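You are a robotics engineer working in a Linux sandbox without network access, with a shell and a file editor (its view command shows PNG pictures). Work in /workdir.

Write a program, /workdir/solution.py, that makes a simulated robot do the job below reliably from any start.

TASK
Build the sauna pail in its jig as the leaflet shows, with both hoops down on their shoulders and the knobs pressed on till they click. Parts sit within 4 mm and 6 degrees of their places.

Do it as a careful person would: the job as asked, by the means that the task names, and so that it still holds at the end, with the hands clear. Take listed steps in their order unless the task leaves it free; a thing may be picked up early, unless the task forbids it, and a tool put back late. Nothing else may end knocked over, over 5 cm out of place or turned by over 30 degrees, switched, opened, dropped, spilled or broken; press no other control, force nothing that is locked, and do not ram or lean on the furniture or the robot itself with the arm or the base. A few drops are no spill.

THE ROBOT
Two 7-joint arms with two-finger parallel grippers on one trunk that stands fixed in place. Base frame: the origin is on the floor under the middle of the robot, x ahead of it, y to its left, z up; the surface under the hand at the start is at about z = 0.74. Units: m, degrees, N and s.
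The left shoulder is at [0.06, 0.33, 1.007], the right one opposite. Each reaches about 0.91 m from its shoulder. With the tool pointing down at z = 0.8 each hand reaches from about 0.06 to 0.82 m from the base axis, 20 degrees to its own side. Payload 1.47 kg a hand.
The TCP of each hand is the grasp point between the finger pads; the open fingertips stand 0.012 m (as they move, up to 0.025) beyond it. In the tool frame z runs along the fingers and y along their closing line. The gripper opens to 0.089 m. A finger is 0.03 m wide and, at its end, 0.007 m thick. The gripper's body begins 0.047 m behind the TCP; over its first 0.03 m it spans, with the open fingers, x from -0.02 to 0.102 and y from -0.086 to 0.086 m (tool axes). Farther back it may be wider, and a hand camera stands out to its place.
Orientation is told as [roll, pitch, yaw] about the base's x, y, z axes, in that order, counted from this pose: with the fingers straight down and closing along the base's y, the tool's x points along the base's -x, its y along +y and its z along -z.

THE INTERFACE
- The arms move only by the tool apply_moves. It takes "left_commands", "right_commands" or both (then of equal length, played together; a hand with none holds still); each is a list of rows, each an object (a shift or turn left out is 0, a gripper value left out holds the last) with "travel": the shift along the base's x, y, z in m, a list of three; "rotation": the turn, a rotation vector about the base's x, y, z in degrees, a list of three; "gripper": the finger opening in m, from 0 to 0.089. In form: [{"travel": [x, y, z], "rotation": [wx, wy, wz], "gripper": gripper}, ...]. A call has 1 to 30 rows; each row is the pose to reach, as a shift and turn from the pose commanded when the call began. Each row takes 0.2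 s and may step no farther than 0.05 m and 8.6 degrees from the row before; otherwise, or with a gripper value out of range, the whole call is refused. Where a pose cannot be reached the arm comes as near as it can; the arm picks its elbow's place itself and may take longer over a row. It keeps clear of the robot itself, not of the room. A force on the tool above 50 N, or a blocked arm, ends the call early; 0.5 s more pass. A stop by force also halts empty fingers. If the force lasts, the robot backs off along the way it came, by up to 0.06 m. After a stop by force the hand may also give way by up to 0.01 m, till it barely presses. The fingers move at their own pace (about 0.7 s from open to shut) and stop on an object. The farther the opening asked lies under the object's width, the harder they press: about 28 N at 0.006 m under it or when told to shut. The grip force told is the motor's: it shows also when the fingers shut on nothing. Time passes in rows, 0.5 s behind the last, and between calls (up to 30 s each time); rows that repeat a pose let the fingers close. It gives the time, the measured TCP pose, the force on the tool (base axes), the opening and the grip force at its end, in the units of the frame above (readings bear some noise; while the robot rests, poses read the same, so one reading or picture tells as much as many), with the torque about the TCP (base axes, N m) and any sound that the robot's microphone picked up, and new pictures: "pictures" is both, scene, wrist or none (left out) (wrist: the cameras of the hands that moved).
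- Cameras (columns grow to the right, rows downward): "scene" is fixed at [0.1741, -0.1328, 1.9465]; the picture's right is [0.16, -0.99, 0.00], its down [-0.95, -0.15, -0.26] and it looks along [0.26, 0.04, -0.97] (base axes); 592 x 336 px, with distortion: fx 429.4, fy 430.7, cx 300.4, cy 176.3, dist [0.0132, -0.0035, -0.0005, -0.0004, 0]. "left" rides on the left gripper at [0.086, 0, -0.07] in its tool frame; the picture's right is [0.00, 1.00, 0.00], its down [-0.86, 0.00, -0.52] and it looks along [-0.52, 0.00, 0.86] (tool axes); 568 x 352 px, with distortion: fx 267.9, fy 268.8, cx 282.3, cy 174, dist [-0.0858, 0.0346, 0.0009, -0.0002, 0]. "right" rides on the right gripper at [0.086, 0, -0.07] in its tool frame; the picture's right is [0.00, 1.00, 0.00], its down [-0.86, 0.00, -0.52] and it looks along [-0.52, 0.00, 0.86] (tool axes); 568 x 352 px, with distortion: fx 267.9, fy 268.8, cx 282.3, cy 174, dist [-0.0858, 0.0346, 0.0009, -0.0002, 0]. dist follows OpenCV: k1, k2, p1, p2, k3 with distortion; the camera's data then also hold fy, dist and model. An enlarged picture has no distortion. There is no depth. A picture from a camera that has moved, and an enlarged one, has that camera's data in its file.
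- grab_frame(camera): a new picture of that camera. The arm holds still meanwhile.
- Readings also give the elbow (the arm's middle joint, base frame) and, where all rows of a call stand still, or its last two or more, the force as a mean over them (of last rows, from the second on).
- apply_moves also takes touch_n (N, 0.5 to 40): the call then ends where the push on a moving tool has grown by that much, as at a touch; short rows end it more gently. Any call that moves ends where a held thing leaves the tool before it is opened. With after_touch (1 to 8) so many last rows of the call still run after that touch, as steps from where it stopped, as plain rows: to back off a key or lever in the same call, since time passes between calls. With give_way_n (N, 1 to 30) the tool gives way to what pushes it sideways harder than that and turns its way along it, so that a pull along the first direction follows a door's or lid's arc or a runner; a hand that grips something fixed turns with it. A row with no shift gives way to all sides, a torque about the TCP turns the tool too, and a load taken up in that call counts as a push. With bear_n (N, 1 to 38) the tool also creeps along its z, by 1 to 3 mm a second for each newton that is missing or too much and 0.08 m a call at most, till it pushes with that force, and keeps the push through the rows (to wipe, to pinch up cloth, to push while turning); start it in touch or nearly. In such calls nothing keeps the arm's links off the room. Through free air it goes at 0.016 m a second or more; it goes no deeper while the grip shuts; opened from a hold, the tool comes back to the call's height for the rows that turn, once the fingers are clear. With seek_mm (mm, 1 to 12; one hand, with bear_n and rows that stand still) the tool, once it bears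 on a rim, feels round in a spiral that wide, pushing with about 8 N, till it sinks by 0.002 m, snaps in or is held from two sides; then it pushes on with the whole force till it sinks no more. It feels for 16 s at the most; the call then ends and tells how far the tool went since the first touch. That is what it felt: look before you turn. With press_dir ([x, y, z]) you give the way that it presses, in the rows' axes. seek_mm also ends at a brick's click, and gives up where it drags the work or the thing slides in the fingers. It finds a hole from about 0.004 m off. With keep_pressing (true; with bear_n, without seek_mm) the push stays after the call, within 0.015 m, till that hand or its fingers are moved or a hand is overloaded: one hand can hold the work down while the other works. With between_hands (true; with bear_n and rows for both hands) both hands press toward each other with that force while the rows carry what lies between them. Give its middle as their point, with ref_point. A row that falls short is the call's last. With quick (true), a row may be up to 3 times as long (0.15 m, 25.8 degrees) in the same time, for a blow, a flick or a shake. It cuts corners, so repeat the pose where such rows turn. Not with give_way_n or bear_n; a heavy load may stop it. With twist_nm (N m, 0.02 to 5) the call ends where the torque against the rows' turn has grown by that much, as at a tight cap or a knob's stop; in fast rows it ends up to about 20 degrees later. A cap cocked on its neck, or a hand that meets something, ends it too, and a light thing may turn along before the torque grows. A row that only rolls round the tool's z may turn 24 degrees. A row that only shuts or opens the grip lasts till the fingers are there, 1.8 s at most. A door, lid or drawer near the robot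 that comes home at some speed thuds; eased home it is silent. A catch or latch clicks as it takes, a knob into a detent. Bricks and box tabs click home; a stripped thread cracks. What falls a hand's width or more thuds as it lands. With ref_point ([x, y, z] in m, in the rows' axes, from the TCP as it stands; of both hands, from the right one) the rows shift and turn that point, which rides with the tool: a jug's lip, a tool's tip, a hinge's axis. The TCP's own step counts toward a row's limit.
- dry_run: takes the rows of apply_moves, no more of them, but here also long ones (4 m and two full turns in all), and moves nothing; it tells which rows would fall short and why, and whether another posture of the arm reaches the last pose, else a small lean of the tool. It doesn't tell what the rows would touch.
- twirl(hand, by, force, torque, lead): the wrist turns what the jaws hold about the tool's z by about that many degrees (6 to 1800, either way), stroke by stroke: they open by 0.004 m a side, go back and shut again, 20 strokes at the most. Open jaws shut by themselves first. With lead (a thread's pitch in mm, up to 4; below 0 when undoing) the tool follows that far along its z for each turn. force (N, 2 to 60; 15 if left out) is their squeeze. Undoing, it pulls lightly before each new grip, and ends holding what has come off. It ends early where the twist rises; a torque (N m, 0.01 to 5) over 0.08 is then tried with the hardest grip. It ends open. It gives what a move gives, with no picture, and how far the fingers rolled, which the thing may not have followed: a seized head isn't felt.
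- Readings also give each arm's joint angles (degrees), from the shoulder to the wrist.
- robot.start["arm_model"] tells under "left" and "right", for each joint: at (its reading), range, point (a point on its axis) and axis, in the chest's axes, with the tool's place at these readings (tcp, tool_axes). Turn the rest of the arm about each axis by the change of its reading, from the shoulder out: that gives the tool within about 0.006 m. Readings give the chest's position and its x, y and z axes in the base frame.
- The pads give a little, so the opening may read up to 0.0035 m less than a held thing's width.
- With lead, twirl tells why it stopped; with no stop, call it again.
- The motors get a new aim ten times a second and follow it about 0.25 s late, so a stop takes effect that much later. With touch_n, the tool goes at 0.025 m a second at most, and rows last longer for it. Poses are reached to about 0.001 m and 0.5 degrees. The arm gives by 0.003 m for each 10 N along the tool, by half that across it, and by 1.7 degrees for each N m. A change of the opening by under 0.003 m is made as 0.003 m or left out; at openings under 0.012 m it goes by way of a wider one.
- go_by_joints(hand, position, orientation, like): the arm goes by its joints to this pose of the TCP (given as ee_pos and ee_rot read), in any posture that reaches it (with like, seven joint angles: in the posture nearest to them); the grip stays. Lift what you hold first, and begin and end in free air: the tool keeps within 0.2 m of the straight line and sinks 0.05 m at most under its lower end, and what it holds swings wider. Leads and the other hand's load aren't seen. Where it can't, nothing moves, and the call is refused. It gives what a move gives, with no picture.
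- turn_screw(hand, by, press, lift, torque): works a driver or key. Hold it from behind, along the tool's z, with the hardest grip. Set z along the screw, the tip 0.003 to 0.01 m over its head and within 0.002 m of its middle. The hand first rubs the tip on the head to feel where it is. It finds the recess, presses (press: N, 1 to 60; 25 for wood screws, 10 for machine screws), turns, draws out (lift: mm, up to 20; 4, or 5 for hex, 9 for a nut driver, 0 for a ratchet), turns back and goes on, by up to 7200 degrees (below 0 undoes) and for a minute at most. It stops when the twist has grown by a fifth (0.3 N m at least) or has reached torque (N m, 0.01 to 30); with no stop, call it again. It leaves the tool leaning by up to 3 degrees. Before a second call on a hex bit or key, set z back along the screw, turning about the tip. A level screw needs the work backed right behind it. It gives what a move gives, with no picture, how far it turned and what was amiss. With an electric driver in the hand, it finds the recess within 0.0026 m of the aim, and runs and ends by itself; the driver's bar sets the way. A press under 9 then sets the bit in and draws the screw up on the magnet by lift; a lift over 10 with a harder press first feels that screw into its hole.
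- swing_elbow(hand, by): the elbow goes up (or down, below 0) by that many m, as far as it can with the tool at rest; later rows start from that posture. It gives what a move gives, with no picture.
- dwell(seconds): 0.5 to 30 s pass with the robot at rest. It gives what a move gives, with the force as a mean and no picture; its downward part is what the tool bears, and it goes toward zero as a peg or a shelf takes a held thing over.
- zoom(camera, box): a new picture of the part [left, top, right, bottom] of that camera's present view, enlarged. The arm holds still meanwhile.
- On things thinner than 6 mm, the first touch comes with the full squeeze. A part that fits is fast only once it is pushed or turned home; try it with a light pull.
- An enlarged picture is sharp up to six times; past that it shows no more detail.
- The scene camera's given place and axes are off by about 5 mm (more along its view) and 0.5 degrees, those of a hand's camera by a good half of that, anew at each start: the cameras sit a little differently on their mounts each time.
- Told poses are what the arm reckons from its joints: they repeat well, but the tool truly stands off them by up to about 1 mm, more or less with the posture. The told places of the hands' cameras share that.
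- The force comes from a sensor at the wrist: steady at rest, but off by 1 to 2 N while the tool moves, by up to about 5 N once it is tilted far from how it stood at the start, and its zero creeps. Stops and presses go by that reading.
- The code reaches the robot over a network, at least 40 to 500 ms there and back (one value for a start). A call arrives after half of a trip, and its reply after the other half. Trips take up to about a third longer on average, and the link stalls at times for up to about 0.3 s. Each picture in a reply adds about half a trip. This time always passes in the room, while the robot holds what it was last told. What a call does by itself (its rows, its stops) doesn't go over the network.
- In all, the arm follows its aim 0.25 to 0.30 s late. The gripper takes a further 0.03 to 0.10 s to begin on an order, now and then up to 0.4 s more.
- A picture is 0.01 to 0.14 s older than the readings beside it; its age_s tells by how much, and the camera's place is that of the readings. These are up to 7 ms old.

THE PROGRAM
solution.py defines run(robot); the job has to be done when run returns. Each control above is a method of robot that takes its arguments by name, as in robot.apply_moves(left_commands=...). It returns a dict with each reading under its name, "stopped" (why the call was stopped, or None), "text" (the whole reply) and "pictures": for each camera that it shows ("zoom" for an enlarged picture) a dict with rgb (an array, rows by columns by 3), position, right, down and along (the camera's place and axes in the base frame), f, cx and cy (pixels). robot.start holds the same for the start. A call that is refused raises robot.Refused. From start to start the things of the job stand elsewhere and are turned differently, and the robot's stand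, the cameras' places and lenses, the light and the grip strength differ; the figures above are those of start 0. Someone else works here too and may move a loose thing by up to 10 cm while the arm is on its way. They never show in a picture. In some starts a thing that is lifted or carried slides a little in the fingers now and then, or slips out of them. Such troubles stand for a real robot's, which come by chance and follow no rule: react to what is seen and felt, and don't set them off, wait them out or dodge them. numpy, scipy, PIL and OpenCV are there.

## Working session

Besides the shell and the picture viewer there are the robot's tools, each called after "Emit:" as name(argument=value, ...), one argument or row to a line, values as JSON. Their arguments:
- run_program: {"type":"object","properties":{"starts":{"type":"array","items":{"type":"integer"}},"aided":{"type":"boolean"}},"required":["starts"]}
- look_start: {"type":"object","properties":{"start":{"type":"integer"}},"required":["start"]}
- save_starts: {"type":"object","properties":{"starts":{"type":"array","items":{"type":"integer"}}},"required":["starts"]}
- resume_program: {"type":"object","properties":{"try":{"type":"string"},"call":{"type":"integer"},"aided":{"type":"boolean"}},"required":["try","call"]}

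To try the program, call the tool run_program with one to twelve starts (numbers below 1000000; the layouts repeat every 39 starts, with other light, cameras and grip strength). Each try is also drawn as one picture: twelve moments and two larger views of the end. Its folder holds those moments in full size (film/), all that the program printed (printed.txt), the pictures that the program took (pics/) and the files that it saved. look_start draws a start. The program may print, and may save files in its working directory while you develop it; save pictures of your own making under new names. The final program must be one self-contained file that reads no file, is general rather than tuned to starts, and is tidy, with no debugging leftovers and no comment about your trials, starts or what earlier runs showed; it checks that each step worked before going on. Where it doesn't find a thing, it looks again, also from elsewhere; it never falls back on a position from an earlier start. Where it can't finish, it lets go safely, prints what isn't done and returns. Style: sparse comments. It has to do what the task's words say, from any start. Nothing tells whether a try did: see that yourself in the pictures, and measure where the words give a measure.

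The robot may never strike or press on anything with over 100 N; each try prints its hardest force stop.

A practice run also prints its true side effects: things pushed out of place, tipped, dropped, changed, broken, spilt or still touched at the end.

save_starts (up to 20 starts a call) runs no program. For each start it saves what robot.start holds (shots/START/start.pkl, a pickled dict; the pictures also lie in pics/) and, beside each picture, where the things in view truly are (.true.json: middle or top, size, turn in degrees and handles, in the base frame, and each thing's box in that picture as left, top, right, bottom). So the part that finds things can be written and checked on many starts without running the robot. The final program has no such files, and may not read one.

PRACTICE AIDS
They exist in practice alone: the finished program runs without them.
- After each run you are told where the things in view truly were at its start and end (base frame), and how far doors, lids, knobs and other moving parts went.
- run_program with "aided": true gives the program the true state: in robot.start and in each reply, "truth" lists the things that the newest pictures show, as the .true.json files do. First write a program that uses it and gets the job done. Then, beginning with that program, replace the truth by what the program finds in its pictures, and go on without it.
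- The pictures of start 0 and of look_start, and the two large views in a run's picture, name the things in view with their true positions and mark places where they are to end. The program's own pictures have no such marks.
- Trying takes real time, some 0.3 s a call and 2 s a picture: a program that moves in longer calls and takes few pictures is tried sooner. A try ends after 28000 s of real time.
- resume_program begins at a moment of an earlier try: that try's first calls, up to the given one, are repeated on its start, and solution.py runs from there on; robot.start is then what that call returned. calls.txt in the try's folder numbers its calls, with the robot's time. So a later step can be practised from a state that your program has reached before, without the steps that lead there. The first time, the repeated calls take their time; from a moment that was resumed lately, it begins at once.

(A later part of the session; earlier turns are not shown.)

View /workdir/v/a.png

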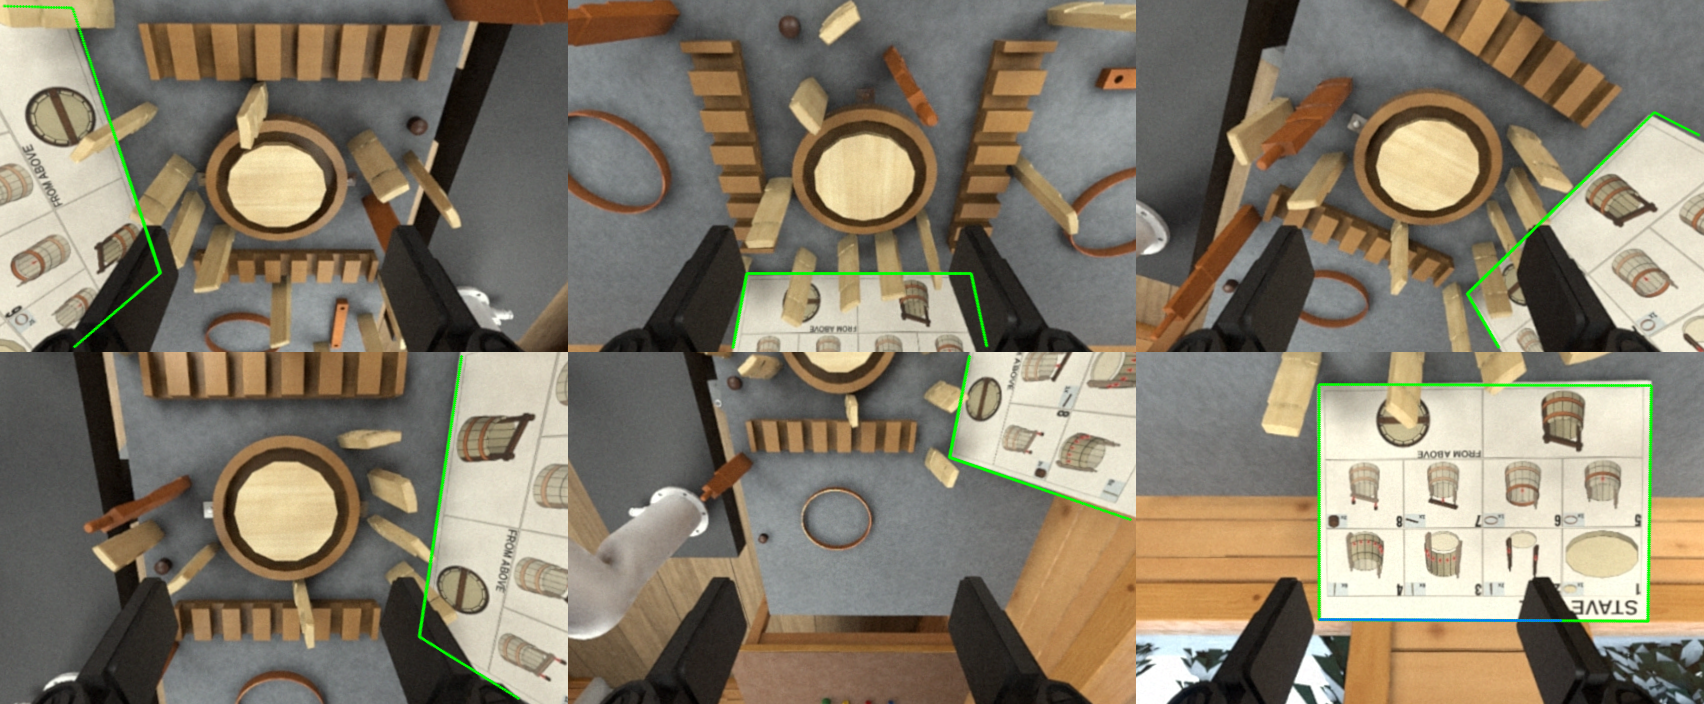

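```bash
cd /workdir && ls -la && ls src runs && wc -l src/*.py *.py && cat src/a_base.py
```

```text
total 84
drwxr-xr-x  8 agent agent  4096 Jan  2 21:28 .
drwxr-xr-x 22 root  root   4096 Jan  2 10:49 ..
-rw-r--r--  1 agent agent  2582 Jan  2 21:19 devlib.py
-rw-r--r--  1 agent agent  2782 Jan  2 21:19 exp.py
-rw-r--r--  1 agent agent  4966 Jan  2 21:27 geo.py
-rw-r--r--  1 agent agent  2306 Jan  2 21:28 jigs.pkl
-rw-r--r--  1 agent agent   397 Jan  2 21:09 mont.py
-rw-r--r--  1 agent agent   457 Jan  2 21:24 off3.pkl
-rw-r--r--  1 agent agent   457 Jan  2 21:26 off3b.pkl
drwxr-xr-x  2 agent agent  4096 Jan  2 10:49 pics
-rw-r--r--  1 agent agent  1389 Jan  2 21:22 rect.py
drwxr-xr-x  7 agent agent  4096 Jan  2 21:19 runs
-rw-r--r--  1 agent agent   375 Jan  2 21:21 sh.py
drwxr-xr-x 42 agent agent  4096 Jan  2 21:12 shots
-rw-r--r--  1 agent agent 10493 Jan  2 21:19 solution.py
drwxr-xr-x  2 agent agent  4096 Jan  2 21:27 src
drwxr-xr-x  3 agent agent  4096 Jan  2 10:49 start0
drwxr-xr-x  2 agent agent  4096 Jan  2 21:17 v
runs:
002_start1
004_start3
005_start3
006_start3
007_start3

src:
a_base.py
b_solid.py
c_parts.py
d_view.py
  151 src/a_base.py
   96 src/b_solid.py
   52 src/c_parts.py
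  101 src/d_view.py
   43 devlib.py
   57 exp.py
   88 geo.py
   10 mont.py
   22 rect.py
    9 sh.py
  251 solution.py
  880 total
"""Builds the stave pail in its jig: staves, two hoops, handle bar and knobs, in the leaflet's order."""
import itertools

import cv2
import numpy as np
from scipy import ndimage
from scipy.spatial import ConvexHull, cKDTree
from scipy.spatial.transform import Rotation

HANDS = ('left', 'right')
UP = np.array([0.0, 0.0, 1.0])
MM = 1e-3


class GiveUp(Exception):
    pass


# ---------------------------------------------------------------- poses

def unit(v):
    v = np.asarray(v, float)
    return v / np.maximum(np.linalg.norm(v, axis=-1, keepdims=True), 1e-12)


def turn(vector):
    """Rotation matrix of a rotation vector in degrees."""
    return cv2.Rodrigues(np.radians(np.asarray(vector, float)))[0]


def rx(a):
    return turn([a, 0, 0])


def ry(a):
    return turn([0, a, 0])


def rz(a):
    return turn([0, 0, a])


def rotvec(R):
    return Rotation.from_matrix(R).as_rotvec(degrees=True)


def pose(p=(0, 0, 0), R=None):
    T = np.eye(4)
    T[:3, 3] = p
    if R is not None:
        T[:3, :3] = R
    return T


def inv(T):
    return pose(-T[:3, :3].T @ T[:3, 3], T[:3, :3].T)


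def put(T, points):
    return np.asarray(points) @ T[:3, :3].T + T[:3, 3]


def shifted(T, d):
    return pose(T[:3, 3] + d, T[:3, :3])


def gap(A, B):
    """Distance and angle between two poses."""
    return np.linalg.norm(A[:3, 3] - B[:3, 3]), np.linalg.norm(rotvec(A[:3, :3] @ B[:3, :3].T))


def blend(A, B, s):
    w = rotvec(B[:3, :3] @ A[:3, :3].T)
    return pose(A[:3, 3] + s * (B[:3, 3] - A[:3, 3]), turn(s * w) @ A[:3, :3])


def heading(v):
    return np.degrees(np.arctan2(v[1], v[0]))


def wrap(a, period=360.0):
    return (a + period / 2) % period - period / 2


DOWN = np.diag([-1.0, 1.0, -1.0])
MOUNT = pose([0.086, 0, -0.07], ry(-31.2) @ rz(90))


# ---------------------------------------------------------------- arm model

class Arm:
    """Forward and inverse kinematics, for many postures at once."""

    def __init__(self, start, hand):
        m = start['arm_model'][hand]
        chest = pose(start['chest position'], np.array(start['chest axes']).T)
        self.at = np.array(m['at'])
        self.range = np.array(m['range'])
        self.point = put(chest, m['point'])
        self.axis = unit(np.array(m['axis']) @ chest[:3, :3].T)
        self.tool = chest @ pose(m['tcp'], Rotation.from_matrix(np.array(m['tool_axes']).T).as_matrix())
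        self.cross = np.array([np.cross(np.eye(3), a) for a in self.axis])
        self.sign = np.sign(self.axis[0, 2])

    def forward(self, q):
        q = np.radians(np.atleast_2d(q) - self.at)
        n = len(q)
        R, t = np.tile(np.eye(3), (n, 1, 1)), np.zeros((n, 3))
        points, axes = np.empty((n, 7, 3)), np.empty((n, 7, 3))
        for j, K in enumerate(self.cross):
            points[:, j], axes[:, j] = R @ self.point[j] + t, R @ self.axis[j]
            R = R @ (np.eye(3) + np.sin(q[:, j, None, None]) * K + (1 - np.cos(q[:, j, None, None])) * (K @ K))
            t = points[:, j] - R @ self.point[j]
        T = np.tile(np.eye(4), (n, 1, 1))
        T[:, :3, :3], T[:, :3, 3] = R @ self.tool[:3, :3], R @ self.tool[:3, 3] + t
        return T, points, axes

    def inverse(self, goals, q, steps=25, stiff=0.0):
        """Postures near q for these tool poses, and which were reached. The third joint moves only by `stiff`."""
        goals = np.reshape(goals, (-1, 4, 4))
        q = np.array(np.broadcast_to(q, (len(goals), 7)), float)
        weight = np.array([1, 1, stiff, 1, 1, 1, 1.0])
        for _ in range(steps):
            T, points, axes = self.forward(q)
            w = Rotation.from_matrix(goals[:, :3, :3] @ T[:, :3, :3].transpose(0, 2, 1)).as_rotvec()
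            error = np.c_[goals[:, :3, 3] - T[:, :3, 3], 0.3 * w]
            miss = np.linalg.norm(error, axis=1)
            if miss.max() < 1e-4:
                break
            J = np.concatenate([np.cross(axes, T[:, None, :3, 3] - points), 0.3 * axes], 2) * weight[:, None]
            dq = (J @ np.linalg.solve(J.transpose(0, 2, 1) @ J + 1e-4 * np.eye(6), error[..., None]))[..., 0] * weight
            q += np.degrees(dq * np.minimum(1, 0.5 / (np.abs(dq).max(1, keepdims=True) + 1e-9)))
            q[:, [1, 3]] = np.clip(q[:, [1, 3]], self.range[[1, 3], 0], self.range[[1, 3], 1])
        return q, miss < 1e-3

    def slack(self, q):
        return np.minimum(q - self.range[:, 0], self.range[:, 1] - q).min(-1)

    def postures(self, goals, swivel=0.0):
        """Elbow-up postures with the third joint at `swivel`."""
        goals = np.reshape(goals, (-1, 4, 4))
        wrist = goals[:, :3, 3] - 0.25 * goals[:, :3, 2] - self.point[0]
        q = np.tile([0, 0, 0, 100, 0, 80, 0.0], (len(goals), 1))
        q[:, 2] = swivel
        q[:, 0] = self.sign * np.degrees(np.arctan2(wrist[:, 1], wrist[:, 0])) - q[:, 2]
        T, _, axes = self.forward(q)
        w = Rotation.from_matrix(goals[:, :3, :3] @ T[:, :3, :3].transpose(0, 2, 1)).as_rotvec(degrees=True)
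        q[:, 6] = (w * axes[:, 6]).sum(1)
        q, ok = self.inverse(goals, q)
        q[:, [0, 4, 6]] = wrap(q[:, [0, 4, 6]])
        return q, ok & (self.slack(q) > 4)
```

```bash
cd /workdir && cat src/b_solid.py src/c_parts.py src/d_view.py
```

```text
# ---------------------------------------------------------------- solids

FELT, PALE, BROWN, RED, DARK, PAPER = range(6)


class Solid:
    """Convex pieces, each spanned by a lower and an upper ring of corners (mm, counter-clockwise)."""

    def __init__(self, pieces, colour, spacing=4.0):
        self.colour = colour
        self.pieces = [np.array(p, float) * MM for p in pieces]
        self.corners = np.concatenate([p.reshape(-1, 3) for p in self.pieces])
        self.middle = (self.corners.min(0) + self.corners.max(0)) / 2
        self.radius = np.linalg.norm(self.corners - self.middle, axis=1).max()
        self.planes = np.tile([0, 0, 0, -1.0], (len(pieces), max(p.shape[1] for p in self.pieces) + 2, 1))
        edges, skin = [], []
        for planes, (low, high) in zip(self.planes, self.pieces):
            low2, high2 = np.roll(low, -1, 0), np.roll(high, -1, 0)
            side = unit(np.cross(high2 - low, high - low2))
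            cap = unit(np.cross(low - low.mean(0), low2 - low.mean(0)).sum(0))
            normals = np.r_[side, [cap, -cap]]
            planes[:len(normals)] = np.c_[normals, -(np.r_[low, high] @ normals.T).max(0)]
            for i in range(len(low)):
                edges += [(low[i], high[i], side[i], side[i - 1]), (low[i], low2[i], side[i], -cap),
                          (high[i], high2[i], side[i], cap)]
            layers = int(np.linalg.norm(high - low, axis=1).max() / (spacing * MM)) + 2
            for s in np.linspace(0, 1, layers):
                ring = low + s * (high - low)
                skin += [spread(a, b, spacing * MM) for a, b in zip(ring, np.roll(ring, -1, 0))]
                if s in (0, 1):
                    skin += [spread(a, ring.mean(0), spacing * MM) for a in np.concatenate(skin[-len(ring):])]
        skin = np.concatenate(skin)
        self.skin = skin[np.unique(np.round(skin / (0.7 * spacing * MM)), axis=0, return_index=True)[1]]
        self.skin = np.r_[self.corners, self.skin]
        rows = []
        for a, b, n1, n2 in edges:
            rows += [(p, unit(b - a), n1, n2) for p in spread(a, b, 0.6 * spacing * MM)]
        p, t, n1, n2 = np.array(rows).transpose(1, 0, 2)
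        free = (self.distance(p + 0.3 * MM * (n1 - n2)) > 0) & (self.distance(p + 0.3 * MM * (n2 - n1)) > 0)
        self.edge, self.tangent, self.n1, self.n2 = p[free], t[free], n1[free], n2[free]
        self.sharp = (self.n1 * self.n2).sum(1) < 0.7

    def distance(self, points):
        """Signed distance, somewhat short near corners."""
        d = points @ self.planes[..., :3].reshape(-1, 3).T + self.planes[..., 3].ravel()
        return d.reshape(len(points), len(self.planes), -1).max(2).min(1)

    def hides(self, eye, points, margin):
        """Which points lie behind this solid, grown by the margin, as seen from the eye."""
        ray = points - eye
        s = np.clip(ray @ (self.middle - eye) / (ray * ray).sum(1), 0, 1)
        near = np.linalg.norm(eye + s[:, None] * ray - self.middle, axis=1) < self.radius + abs(margin)
        if near.any():
            rate = np.einsum('nk,pfk->npf', ray[near], self.planes[..., :3])
            rate[np.abs(rate) < 1e-12] = 1e-12
            cut = -(self.planes[..., :3] @ eye + self.planes[..., 3] - margin) / rate
            enter, leave = np.where(rate < 0, cut, 0).max(2), np.where(rate > 0, cut, 1).min(2)
            near[near] = (enter < np.minimum(leave, 1)).any(1)
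        return near


def spread(a, b, step):
    n = max(1, int(round(np.linalg.norm(b - a) / step)))
    return a + (np.arange(n)[:, None] + 0.5) / n * (b - a)


def oblong(x0, x1, y0, y1, z):
    return [(x0, y0, z), (x1, y0, z), (x1, y1, z), (x0, y1, z)]


def box(x0, x1, y0, y1, z0, z1):
    return [oblong(x0, x1, y0, y1, z0), oblong(x0, x1, y0, y1, z1)]


def circle(r, z, n=20, x=0.0):
    a = np.arange(n) * 2 * np.pi / n
    return np.c_[x + r * np.cos(a), r * np.sin(a), np.full(n, z)]


def tube(inner, outer, z0, z1, n):
    rings = [(circle(inner, z, n), circle(outer, z, n)) for z in (z0, z1)]
    return [[[a[i - 1], b[i - 1], b[i], a[i]] for a, b in rings] for i in range(n)]


class Thing:
    def __init__(self, kind, solid, T):
        self.kind, self.solid, self.T = kind, solid, T

    @property
    def middle(self):
        return put(self.T, self.solid.middle)

    def skin(self):
        return put(self.T, self.solid.skin)


# ---------------------------------------------------------------- the kit, in mm

APOTHEM = 68.7      # pail's axis to a stave's inner face, at its foot
LEAN = 1.6          # degrees by which the inner face leans inward
GROOVE_FLOOR = 10.0
RACK_FLOOR = 10.0
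SHORT_HEIGHT, NECK_TOP, TALL_HEIGHT = 125.0, 175.0, 199.0
PEG_X = 0.7
SHOULDER = {'wide': 30.0, 'narrow': 95.0}
HOOP_RADIUS = {'wide': 84.85, 'narrow': 79.35}
HOOP_HEIGHT, BAR_HEIGHT, KNOB_HEIGHT = 17.0, 14.0, 18.0
RACK_SLOTS = -14.8 + 46.33 * np.arange(-3, 4)
RACK_Y = 176.2


def stave_pieces():
    """The origin is the middle of the inner face's lower edge; x points out of the pail."""
    def ring(z, thickness, chamfer=0.0):
        inner = APOTHEM - z * np.tan(np.radians(LEAN)) + chamfer
        outer, half = APOTHEM + thickness - chamfer, np.pi / 14
        y = inner * np.tan(half) - 0.2 - chamfer
        arc = np.linspace(-1, 1, 5) * (half - (0.2 + chamfer) / outer)
        return [(inner - APOTHEM, y, z), (inner - APOTHEM, -y, z)] + \
               [(outer * np.cos(a) - APOTHEM, outer * np.sin(a), z) for a in arc]
    return [[ring(0.4, 17.1), ring(30, 16.2)], [ring(30, 13.65), ring(48.5, 13.65)],
            [ring(48.5, 13.65), ring(95, 10.95)], [ring(95, 8.45), ring(113.5, 8.45)],
            [ring(113.5, 8.45), ring(124.6, 6.8, 0.2)]]


def rack_pieces(side):
    y0, y1 = sorted((side * (RACK_Y - 28), side * (RACK_Y + 28)))
    x = np.r_[RACK_SLOTS[0] - 19.8, np.c_[RACK_SLOTS - 9.6, RACK_SLOTS + 9.6].ravel(), RACK_SLOTS[-1] + 19.8]
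    return [box(x[0], x[-1], y0, y1, 0, RACK_FLOOR)] + \
           [box(a, b, y0, y1, RACK_FLOOR, 26.6) for a, b in x.reshape(-1, 2)]


SOLIDS = {
    'short': Solid(stave_pieces(), PALE),
    'tall': Solid(stave_pieces() + [[oblong(-2.4, 4.8, -13.6, 13.6, 124.6), oblong(-4.2, 5.6, -11, 11, NECK_TOP)],
                                    [circle(4, NECK_TOP, 12, PEG_X), circle(3.9, TALL_HEIGHT - 0.4, 12, PEG_X)]], RED),
    'wide': Solid(tube(83.75, 86.0, 0, HOOP_HEIGHT, 40), RED, 5),
    'narrow': Solid(tube(78.25, 80.5, 0, HOOP_HEIGHT, 40), RED, 5),
    'bar': Solid([box(-83, 83, -11, 11, 0, BAR_HEIGHT)], RED),
    'knob': Solid([[circle(11, 0), circle(11, 15)], [circle(11, 15), circle(5, KNOB_HEIGHT)]], DARK, 2.5),
    'base': Solid([[circle(70, 20, 14), circle(70, 31.6, 14)]], PALE),
    'rim': Solid(tube(86.5, 101.2, 0, 27.6, 28), BROWN, 5),
    'floor': Solid([[circle(87, 0, 28), circle(87, GROOVE_FLOOR, 28)], box(-120, 120, -11, 11, 0, 5)], BROWN, 8),
    'left rack': Solid(rack_pieces(1), BROWN, 5),
    'right rack': Solid(rack_pieces(-1), BROWN, 5),
}


# ---------------------------------------------------------------- pictures

class View:
    """A picture without distortion, its camera's pose and the class of each pixel's colour."""

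    def __init__(self, picture, hand, opening, offsets):
        self.hand, self.opening, self.offsets = hand, opening, offsets
        self.f = np.array([picture['f'], picture.get('fy', picture['f'])])
        self.c = np.array([picture['cx'], picture['cy']])
        self.rgb = np.ascontiguousarray(picture['rgb'])
        if 'dist' in picture:
            K = np.array([[self.f[0], 0, self.c[0]], [0, self.f[1], self.c[1]], [0, 0, 1]])
            self.rgb = cv2.undistort(self.rgb, K, np.array(picture['dist'], float))
        self.size = np.array(self.rgb.shape[1::-1])
        axes = np.array([picture['right'], picture['down'], picture['along']], float).T
        self.told = pose(picture['position'], Rotation.from_matrix(axes).as_matrix())
        self.tone = np.sqrt(cv2.GaussianBlur(self.rgb.astype(np.float32), (0, 0), 0.7) + 12)
        self.odds = None

    @property
    def T(self):
        return self.told @ self.offsets[self.hand]

    @property
    def tool(self):
        return self.told @ inv(MOUNT)

    def project(self, points, T=None):
        p = put(inv(self.T if T is None else T), points)
        return p[..., :2] / np.maximum(p[..., 2:], 1e-3) * self.f + self.c

    def inside(self, uv, border=2):
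        return ((uv >= border) & (uv <= self.size - 1 - border)).all(-1)

    def rays(self, uv):
        return np.c_[(np.reshape(uv, (-1, 2)) - self.c) / self.f, np.ones(np.size(uv) // 2)] @ self.T[:3, :3].T

    def on_plane(self, uv, z):
        ray, eye = self.rays(uv), self.T[:3, 3]
        return eye + ray * ((z - eye[2]) / np.minimum(ray[:, 2:], -1e-3))


def sample(image, uv):
    uv = uv.astype(np.float32)
    return cv2.remap(image, uv[..., 0], uv[..., 1], cv2.INTER_LINEAR, borderMode=cv2.BORDER_REPLICATE)


def hidden(eye, points, things, margin=1.0 * MM):
    result = np.zeros(len(points), bool)
    for thing in things:
        back = inv(thing.T)
        result |= thing.solid.hides(put(back, eye), put(back, points), margin)
    return result


def visible_edges(thing, view, others, most=160):
    """Indices of the edge points in sight, and which of them lie on the outline."""
    solid = thing.solid
    eye = put(inv(thing.T), view.T[:3, 3])
    sight = unit(eye - solid.edge)
    a, b = (solid.n1 * sight).sum(1), (solid.n2 * sight).sum(1)
    outline = a * b <= 0
    index = np.flatnonzero(outline | (solid.sharp & (a > 0.15) & (b > 0.15)))
    index = index[view.inside(view.project(put(thing.T, solid.edge[index])), 4)]
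    index = index[np.linspace(0, len(index) - 1, min(len(index), 2 * most)).astype(int)]
    lifted = solid.edge[index] + 0.4 * MM * unit(solid.n1[index] + solid.n2[index])
    index = index[~solid.hides(eye, lifted, 0.0)]
    index = index[~hidden(view.T[:3, 3], put(thing.T, solid.edge[index] + 2 * MM * sight[index]), others)]
    index = index[np.linspace(0, len(index) - 1, min(len(index), most)).astype(int)]
    return index, outline[index]


def match_edges(thing, view, index, outline, reach):
    """For each edge point the likeliest edge in the picture within reach (m): pixel, normal, weight, px per m."""
    solid, R = thing.solid, thing.T[:3, :3]
    points = put(thing.T, solid.edge[index])
    uv = view.project(points)
    along = unit(view.project(points + MM * solid.tangent[index] @ R.T) - uv)
    normal = along[:, ::-1] * [1, -1]
    out = view.project(points + MM * (solid.n1[index] + solid.n2[index]) @ R.T) - uv
    normal *= np.where((normal * out).sum(1) < 0, -1, 1)[:, None]
    scale = view.f[0] / put(inv(view.T), points)[:, 2]
    span = float(np.clip(reach * np.median(scale), 1.6, 30))
    steps = np.arange(-np.ceil(span) - 3, np.ceil(span) + 3.1, 0.5)
    line = uv[:, None] + steps[:, None] * normal[:, None]
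    tone = sum(sample(view.tone, line + s * along[:, None]) for s in (-1.2, 0, 1.2)) / 3
    slope = np.linalg.norm(tone[:, 2:] - tone[:, :-2], axis=2)
    before, here, after = slope[:, :-2], slope[:, 1:-1], slope[:, 2:]
    steps, line = steps[2:-2], line[:, 2:-2]
    merit = here ** 2 / (here ** 2 + 0.45 ** 2) * ((here >= before) & (here > after)) * view.inside(line)
    if view.odds is not None:
        mine = view.odds[solid.colour]
        within, beyond = (sample(mine, line + s * normal[:, None]) for s in (-2.0, 2.5))
        merit *= (0.08 + 0.92 * within) * np.where(outline[:, None], 1 - 0.45 * beyond, 0.25 + 0.45 * beyond)
    best = (merit * np.exp(-0.5 * (steps / (0.7 * span)) ** 2) * (np.abs(steps) <= span + 0.5)).argmax(1)
    pick = np.arange(len(index)), best
    bend = np.minimum(before[pick] - 2 * here[pick] + after[pick], -1e-6)
    offset = steps[best] + np.clip(0.25 * (before[pick] - after[pick]) / bend, -0.25, 0.25)
    return uv + offset[:, None] * normal, normal, merit[pick] * (best > 0), scale
```

```bash
cd /workdir && cat devlib.py geo.py sh.py mont.py rect.py
```

```text
import pickle
def look(eye,target,yaw=None):
    eye=np.array(eye,float);a=unit(np.array(target)-eye)
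    h=np.array([np.cos(np.radians(yaw)),np.sin(np.radians(yaw)),0]) if yaw is not None else a
    r=np.cross([0,0,1],h);r=unit(r-a*(r@a))
    return pose(eye,np.array([r,np.cross(a,r),a]).T)@inv(MOUNT)
class D:
    def __init__(s,robot):
        s.r=robot;s.last=robot.start;s.log=[];s.arm={h:Arm(robot.start,h) for h in HANDS}
    def pose(s,h): return pose(s.last[h+'_ee_pos'],Rotation.from_euler('xyz',s.last[h+'_ee_rot'],degrees=True).as_matrix()@DOWN)
    def go(s,h,T,sw=(0,20,-20,40,-40)):
        for w in sw:
            q,ok=s.arm[h].postures(T,w)
            if ok[0]: break
        else: print('no ik',h,T[:3,3]);return False
        try: s.last=s.r.go_by_joints(hand=h,position=T[:3,3].tolist(),orientation=Rotation.from_matrix(T[:3,:3]@DOWN).as_euler('xyz',degrees=True).tolist(),like=q[0].tolist())
        except s.r.Refused as e: print('refused',h,T[:3,3],e); return False
        print('go',h,q[0].round(),s.last[h+'_joint angles'],s.last['clock'],s.last['stopped'])
        return True
    def move(s,h,T,grip=None,step=0.03,deg=7,hold=0,**kw):
        A=s.pose(h)
        d=T[:3,3]-A[:3,3]; w=rotvec(T[:3,:3]@A[:3,:3].T)
        n=int(max(1,np.ceil(np.linalg.norm(d)/step),np.ceil(np.linalg.norm(w)/deg)))
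        if n+hold>30:
            s.move(h,blend(A,T,.5),grip,step,deg); return s.move(h,T,grip,step,deg,hold,**kw)
        rows=[dict(travel=(d*min(i,n)/n).tolist(),rotation=(w*min(i,n)/n).tolist()) for i in range(1,n+1+hold)]
        if grip is not None:
            for r in rows: r['gripper']=grip
        s.last=s.r.apply_moves(**{h+'_commands':rows},**kw)
        if s.last['stopped']: print('stopped',s.last['stopped'])
        return s.last
    def grip(s,h,w):
        s.last=s.r.apply_moves(**{h+'_commands':[dict(gripper=w)]}); return s.last
    def keep(s,c,tag,r,key):
        s.log.append(dict(tag=tag,cam=c,pic=r['pictures'][key],st={k:v for k,v in s.last.items() if k not in('pictures','truth','text')},truth=r.get('truth'))); return r['pictures'][key]
    def shot(s,c,tag=''): return s.keep(c,tag,s.r.grab_frame(camera=c),c)
    def zoom(s,c,k,at=(284,176),tag=''):
        w,h=284/k,176/k; u=min(max(at[0],w),568-w);v=min(max(at[1],h),352-h)
        return s.keep(c,tag,s.r.zoom(camera=c,box=[int(u-w),int(v-h),int(u+w),int(v+h)]),'zoom')
    def px(s,h,X):
        c=put(inv(s.pose(h)@MOUNT),X); x=c[:2]/c[2]; r2=x@x
        return x*(1-0.0858*r2+0.0346*r2*r2)*268+[282.3,174]
    def save(s): pickle.dump(s.log,open('log.pkl','wb'))
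exec(open('src/a_base.py').read());exec(open('src/b_solid.py').read());exec(open('src/d_view.py').read())
import pickle
from PIL import Image
from mont import mont
from scipy.optimize import least_squares
def draw(view,things,others=(),k=2,crop=False):
    im=cv2.resize(view.rgb,None,fx=k,fy=k,interpolation=cv2.INTER_CUBIC)
    for t in things:
        i,o=visible_edges(t,view,[x for x in list(things)+list(others) if x is not t],1500)
        if len(i)==0: continue
        uv=(view.project(put(t.T,t.solid.edge[i]))+0.5)*k-0.5
        for p,q in zip(uv,o): cv2.circle(im,(int(p[0]*16),int(p[1]*16)),14,(0,255,0) if q else (0,120,255),-1,cv2.LINE_AA,4)
    return Image.fromarray(im)
def shapefit(make,x0,views,off,hands=(),reaches=(5,3,2,1,1),prior=None,others=(),verbose=True):
    """make(x)->list of (thing, view indices); topology must not change with x."""
    x=np.r_[x0,np.zeros(6*len(hands))];n=len(x0);base={h:off[h].copy() for h in hands}
    def seto(x):
        for k,h in enumerate(hands): off[h]=base[h]@pose(x[n+6*k:n+6*k+3]*MM,turn(x[n+6*k+3:n+6*k+6]*0.1))
    for r in reaches:
        seto(x);th=make(x[:n]);M=[]
        for k,(t,vi) in enumerate(th):
            C=t.solid.corners
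            for j in vi:
                v=views[j]
                i,o=visible_edges(t,v,[u for u,w in th if u is not t and j in w]+list(others),400)
                if len(i)<3: continue
                uv,nr,w,s=match_edges(t,v,i,o,r*MM)
                # express each point by the two corners of its edge
                P=t.solid.edge[i];tg=t.solid.tangent[i];d=C[None]-P[:,None];al=(d*tg[:,None]).sum(2);perp=np.linalg.norm(d-al[...,None]*tg[:,None],axis=2)
                pc=np.concatenate([[m]*(p.size//3) for m,p in enumerate(t.solid.pieces)])
                a=np.where((perp<1e-7)&(al<0),-al,9).argmin(1);b=np.where((perp<1e-7)&(al>0),al,9).argmin(1)
                ar=np.arange(len(i));f=-al[ar,a]/(al[ar,b]-al[ar,a])
                M.append((k,v,a,b,f,uv,nr,w,s))
        def res(y):
            seto(y);th=make(y[:n],True);out=[]
            for k,v,a,b,f,uv,nr,w,s in M:
                T,C=th[k];P=put(T,C[a]+f[:,None]*(C[b]-C[a]));out.append(((v.project(P)-uv)*nr).sum(1)/s/MM*w)
            return np.concatenate(out+[(y[:n]-x0)*(0.02 if prior is None else prior),y[n:]*0.05])
        s=least_squares(res,x,loss='cauchy',f_scale=0.25*r,diff_step=None,x_scale=1.0,max_nfev=15);x=s.x
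        e=res(x)
        if verbose: print(r,np.median(np.abs(e)).round(3),x.round(2).tolist())
    seto(x);return x[:n]
def mk(spec):
    def make(x,fast=False):
        out=[]
        for pieces,T,vi in spec(x):
            out.append((T,np.concatenate([np.array(p,float).reshape(-1,3) for p in pieces])*MM) if fast else (Thing('x',Solid(pieces,0),T),vi))
        return out
    return make
def load(f,off):
    L=pickle.load(open(f,'rb'))
    return L,[View(l['pic'],l['cam'],l['st'].get(l['cam']+'_grip_width'),off) for l in L]
def sring(z,inner,outer,g,A):
    h=np.pi/14
    yi=inner*np.tan(h)-g/np.cos(h)
    a=np.linspace(-1,1,5)*(h-g/outer)
    return np.array([(inner-A,yi,z),(inner-A,-yi,z)]+[(outer*np.cos(t)-A,outer*np.sin(t),z) for t in a])
def stave_p(p,A=68.8):
    k,g,z1,z2,H,hs,R0,R1,R2,R3,R4,R5=p
    r=lambda z,R:sring(z,A-k*z/125,R,g,A)
    return [[r(0,R0),r(z1,R1)],[r(z1,R2),r(z1+hs,R2)],[r(z1+hs,R2),r(z2,R3)],[r(z2,R4),r(z2+hs,R4)],[r(z2+hs,R4),r(H,R5)]]
def tool(l,h): return pose(l['st'][h+'_ee_pos'],Rotation.from_euler('xyz',l['st'][h+'_ee_rot'],degrees=True).as_matrix()@DOWN)
def stave_c(p,A=68.8):
    k,g,z1,z2,H,hs,R0,R1,R2,R3,R4,R5,c=p
    r=lambda z,R,c=0:sring(z,A-k*z/125+c,R-c,g+c,A)
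    return [[r(0,R0,c),r(c,R0)],[r(c,R0),r(z1,R1)],[r(z1,R2),r(z1+hs,R2)],[r(z1+hs,R2),r(z2,R3)],[r(z2,R4),r(z2+hs,R4)],[r(z2+hs,R4),r(H-c,R5)],[r(H-c,R5),r(H,R5,c)]]
def rack_p(p):
    xc,pitch,slot,end,y0,y1,zf,zt=p
    out=[]
    for s in (-1,1):
        a,b=sorted((s*y0,s*y1));c=xc+pitch*np.arange(-3,4)
        xs=np.r_[c[0]-slot/2-end,np.c_[c-slot/2,c+slot/2].ravel(),c[-1]+slot/2+end]
        out+=[box(xs[0],xs[-1],a,b,0,zf)]+[box(xs[i],xs[i+1],a,b,zf,zt) for i in range(0,16,2)]
    return out
def tall_p(q):
    z3,H,xa,xb,w0,xc,xd,w1,xp,rp=q
    return stave_c([3.5,0.2,30,95,125,18.5,86,85,82.45,79.75,77.25,75.8,1.5])+[[oblong(xa,xb,-w0,w0,125),oblong(xc,xd,-w1,w1,z3)],[circle(rp,z3,16,xp),circle(rp,H-1.5,16,xp)],[circle(rp,H-1.5,16,xp),circle(rp-1.5,H,16,xp)]]
exec(open('src/c_parts.py').read())
import json
def truth(s):
    T={}
    for c in ('scene','left','right'):
        for t in json.load(open(f'shots/{s}/pics/000_{c}.true.json'))['things']: T[(t['name'],tuple(t['centre']))]=t
    return list(T.values())
KIND={'short pale stave':'short','tall brown stave':'tall','wide copper hoop':'wide','narrow copper hoop':'narrow','pail handle bar':'bar','handle knob':'knob'}
def tthing(t):
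    k=KIND[t['name']];S=SOLIDS[k]
    return Thing(k,S,pose([*t['centre'][:2],0.74],rz(t['yaw']))@pose([-S.middle[0],0,0]))
import sys
from mont import *
from PIL import ImageDraw
L=pickle.load(open(sys.argv[1],'rb'))
if len(sys.argv)==2: print([(i,l['tag']) for i,l in enumerate(L)]);sys.exit()
ims=[]
for i in eval(sys.argv[4]):
    im=Image.fromarray(L[i]['pic']['rgb']); ImageDraw.Draw(im).text((3,3),f"{i} {L[i]['tag']}",fill=(255,0,255)); ims.append(im)
mont(ims,int(sys.argv[3]),sys.argv[2])
import sys,pickle,numpy as np
from PIL import Image
def mont(ims,cols,out):
    w=max(i.size[0] for i in ims);h=max(i.size[1] for i in ims)
    rows=(len(ims)+cols-1)//cols
    M=Image.new('RGB',(w*cols,h*rows))
    for k,i in enumerate(ims): M.paste(i,((k%cols)*w,(k//cols)*h))
    M.save(out)
if __name__=='__main__':
    mont([Image.open(f) for f in sys.argv[3:]],int(sys.argv[2]),sys.argv[1])
exec(open('src/a_base.py').read())
import pickle
from PIL import Image,ImageDraw
from mont import mont
def proj(p,X):
    C=np.array([p['right'],p['down'],p['along']]); c=(X-p['position'])@C.T; x=c[...,:2]/c[...,2:]
    if 'dist' in p:
        k=p['dist'];r2=(x*x).sum(-1,keepdims=True); a,b=x[...,:1],x[...,1:]
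        x=x*(1+k[0]*r2+k[1]*r2*r2)+np.concatenate([2*k[2]*a*b+k[3]*(r2+2*a*a),k[2]*(r2+2*b*b)+2*k[3]*a*b],-1)
    return x*[p['f'],p.get('fy',p['f'])]+[p['cx'],p['cy']]
def tool(l,h): return pose(l['st'][h+'_ee_pos'],Rotation.from_euler('xyz',l['st'][h+'_ee_rot'],degrees=True).as_matrix()@DOWN)
def rect(pics,o,u,v,ur,vr,s,g=10,gam=0.7):
    U,V=np.meshgrid(np.arange(ur[0],ur[1],1/s),np.arange(vr[0],vr[1],1/s))
    X=o+MM*(U[...,None]*u+V[...,None]*v); im=np.zeros(U.shape+(3,),np.uint8)
    for p in pics:
        m=proj(p,X).astype(np.float32); a=cv2.remap(p['rgb'],m[...,0],m[...,1],cv2.INTER_CUBIC)
        ok=(m[...,0]>1)&(m[...,0]<p['rgb'].shape[1]-2)&(m[...,1]>1)&(m[...,1]<p['rgb'].shape[0]-2); im[ok]=a[ok]
    im=Image.fromarray((255*(im/255)**gam).astype(np.uint8)); d=ImageDraw.Draw(im,'RGBA')
    for a in range(-1000,1000,g):
        x=(a-ur[0])*s; d.line([x,0,x,im.size[1]],fill=(0,255,255,70)); d.text((x+1,0),str(a),fill=(255,255,0))
        y=(a-vr[0])*s; d.line([0,y,im.size[0],y],fill=(0,255,255,70)); d.text((0,y),str(a),fill=(255,255,0))
    return im
```

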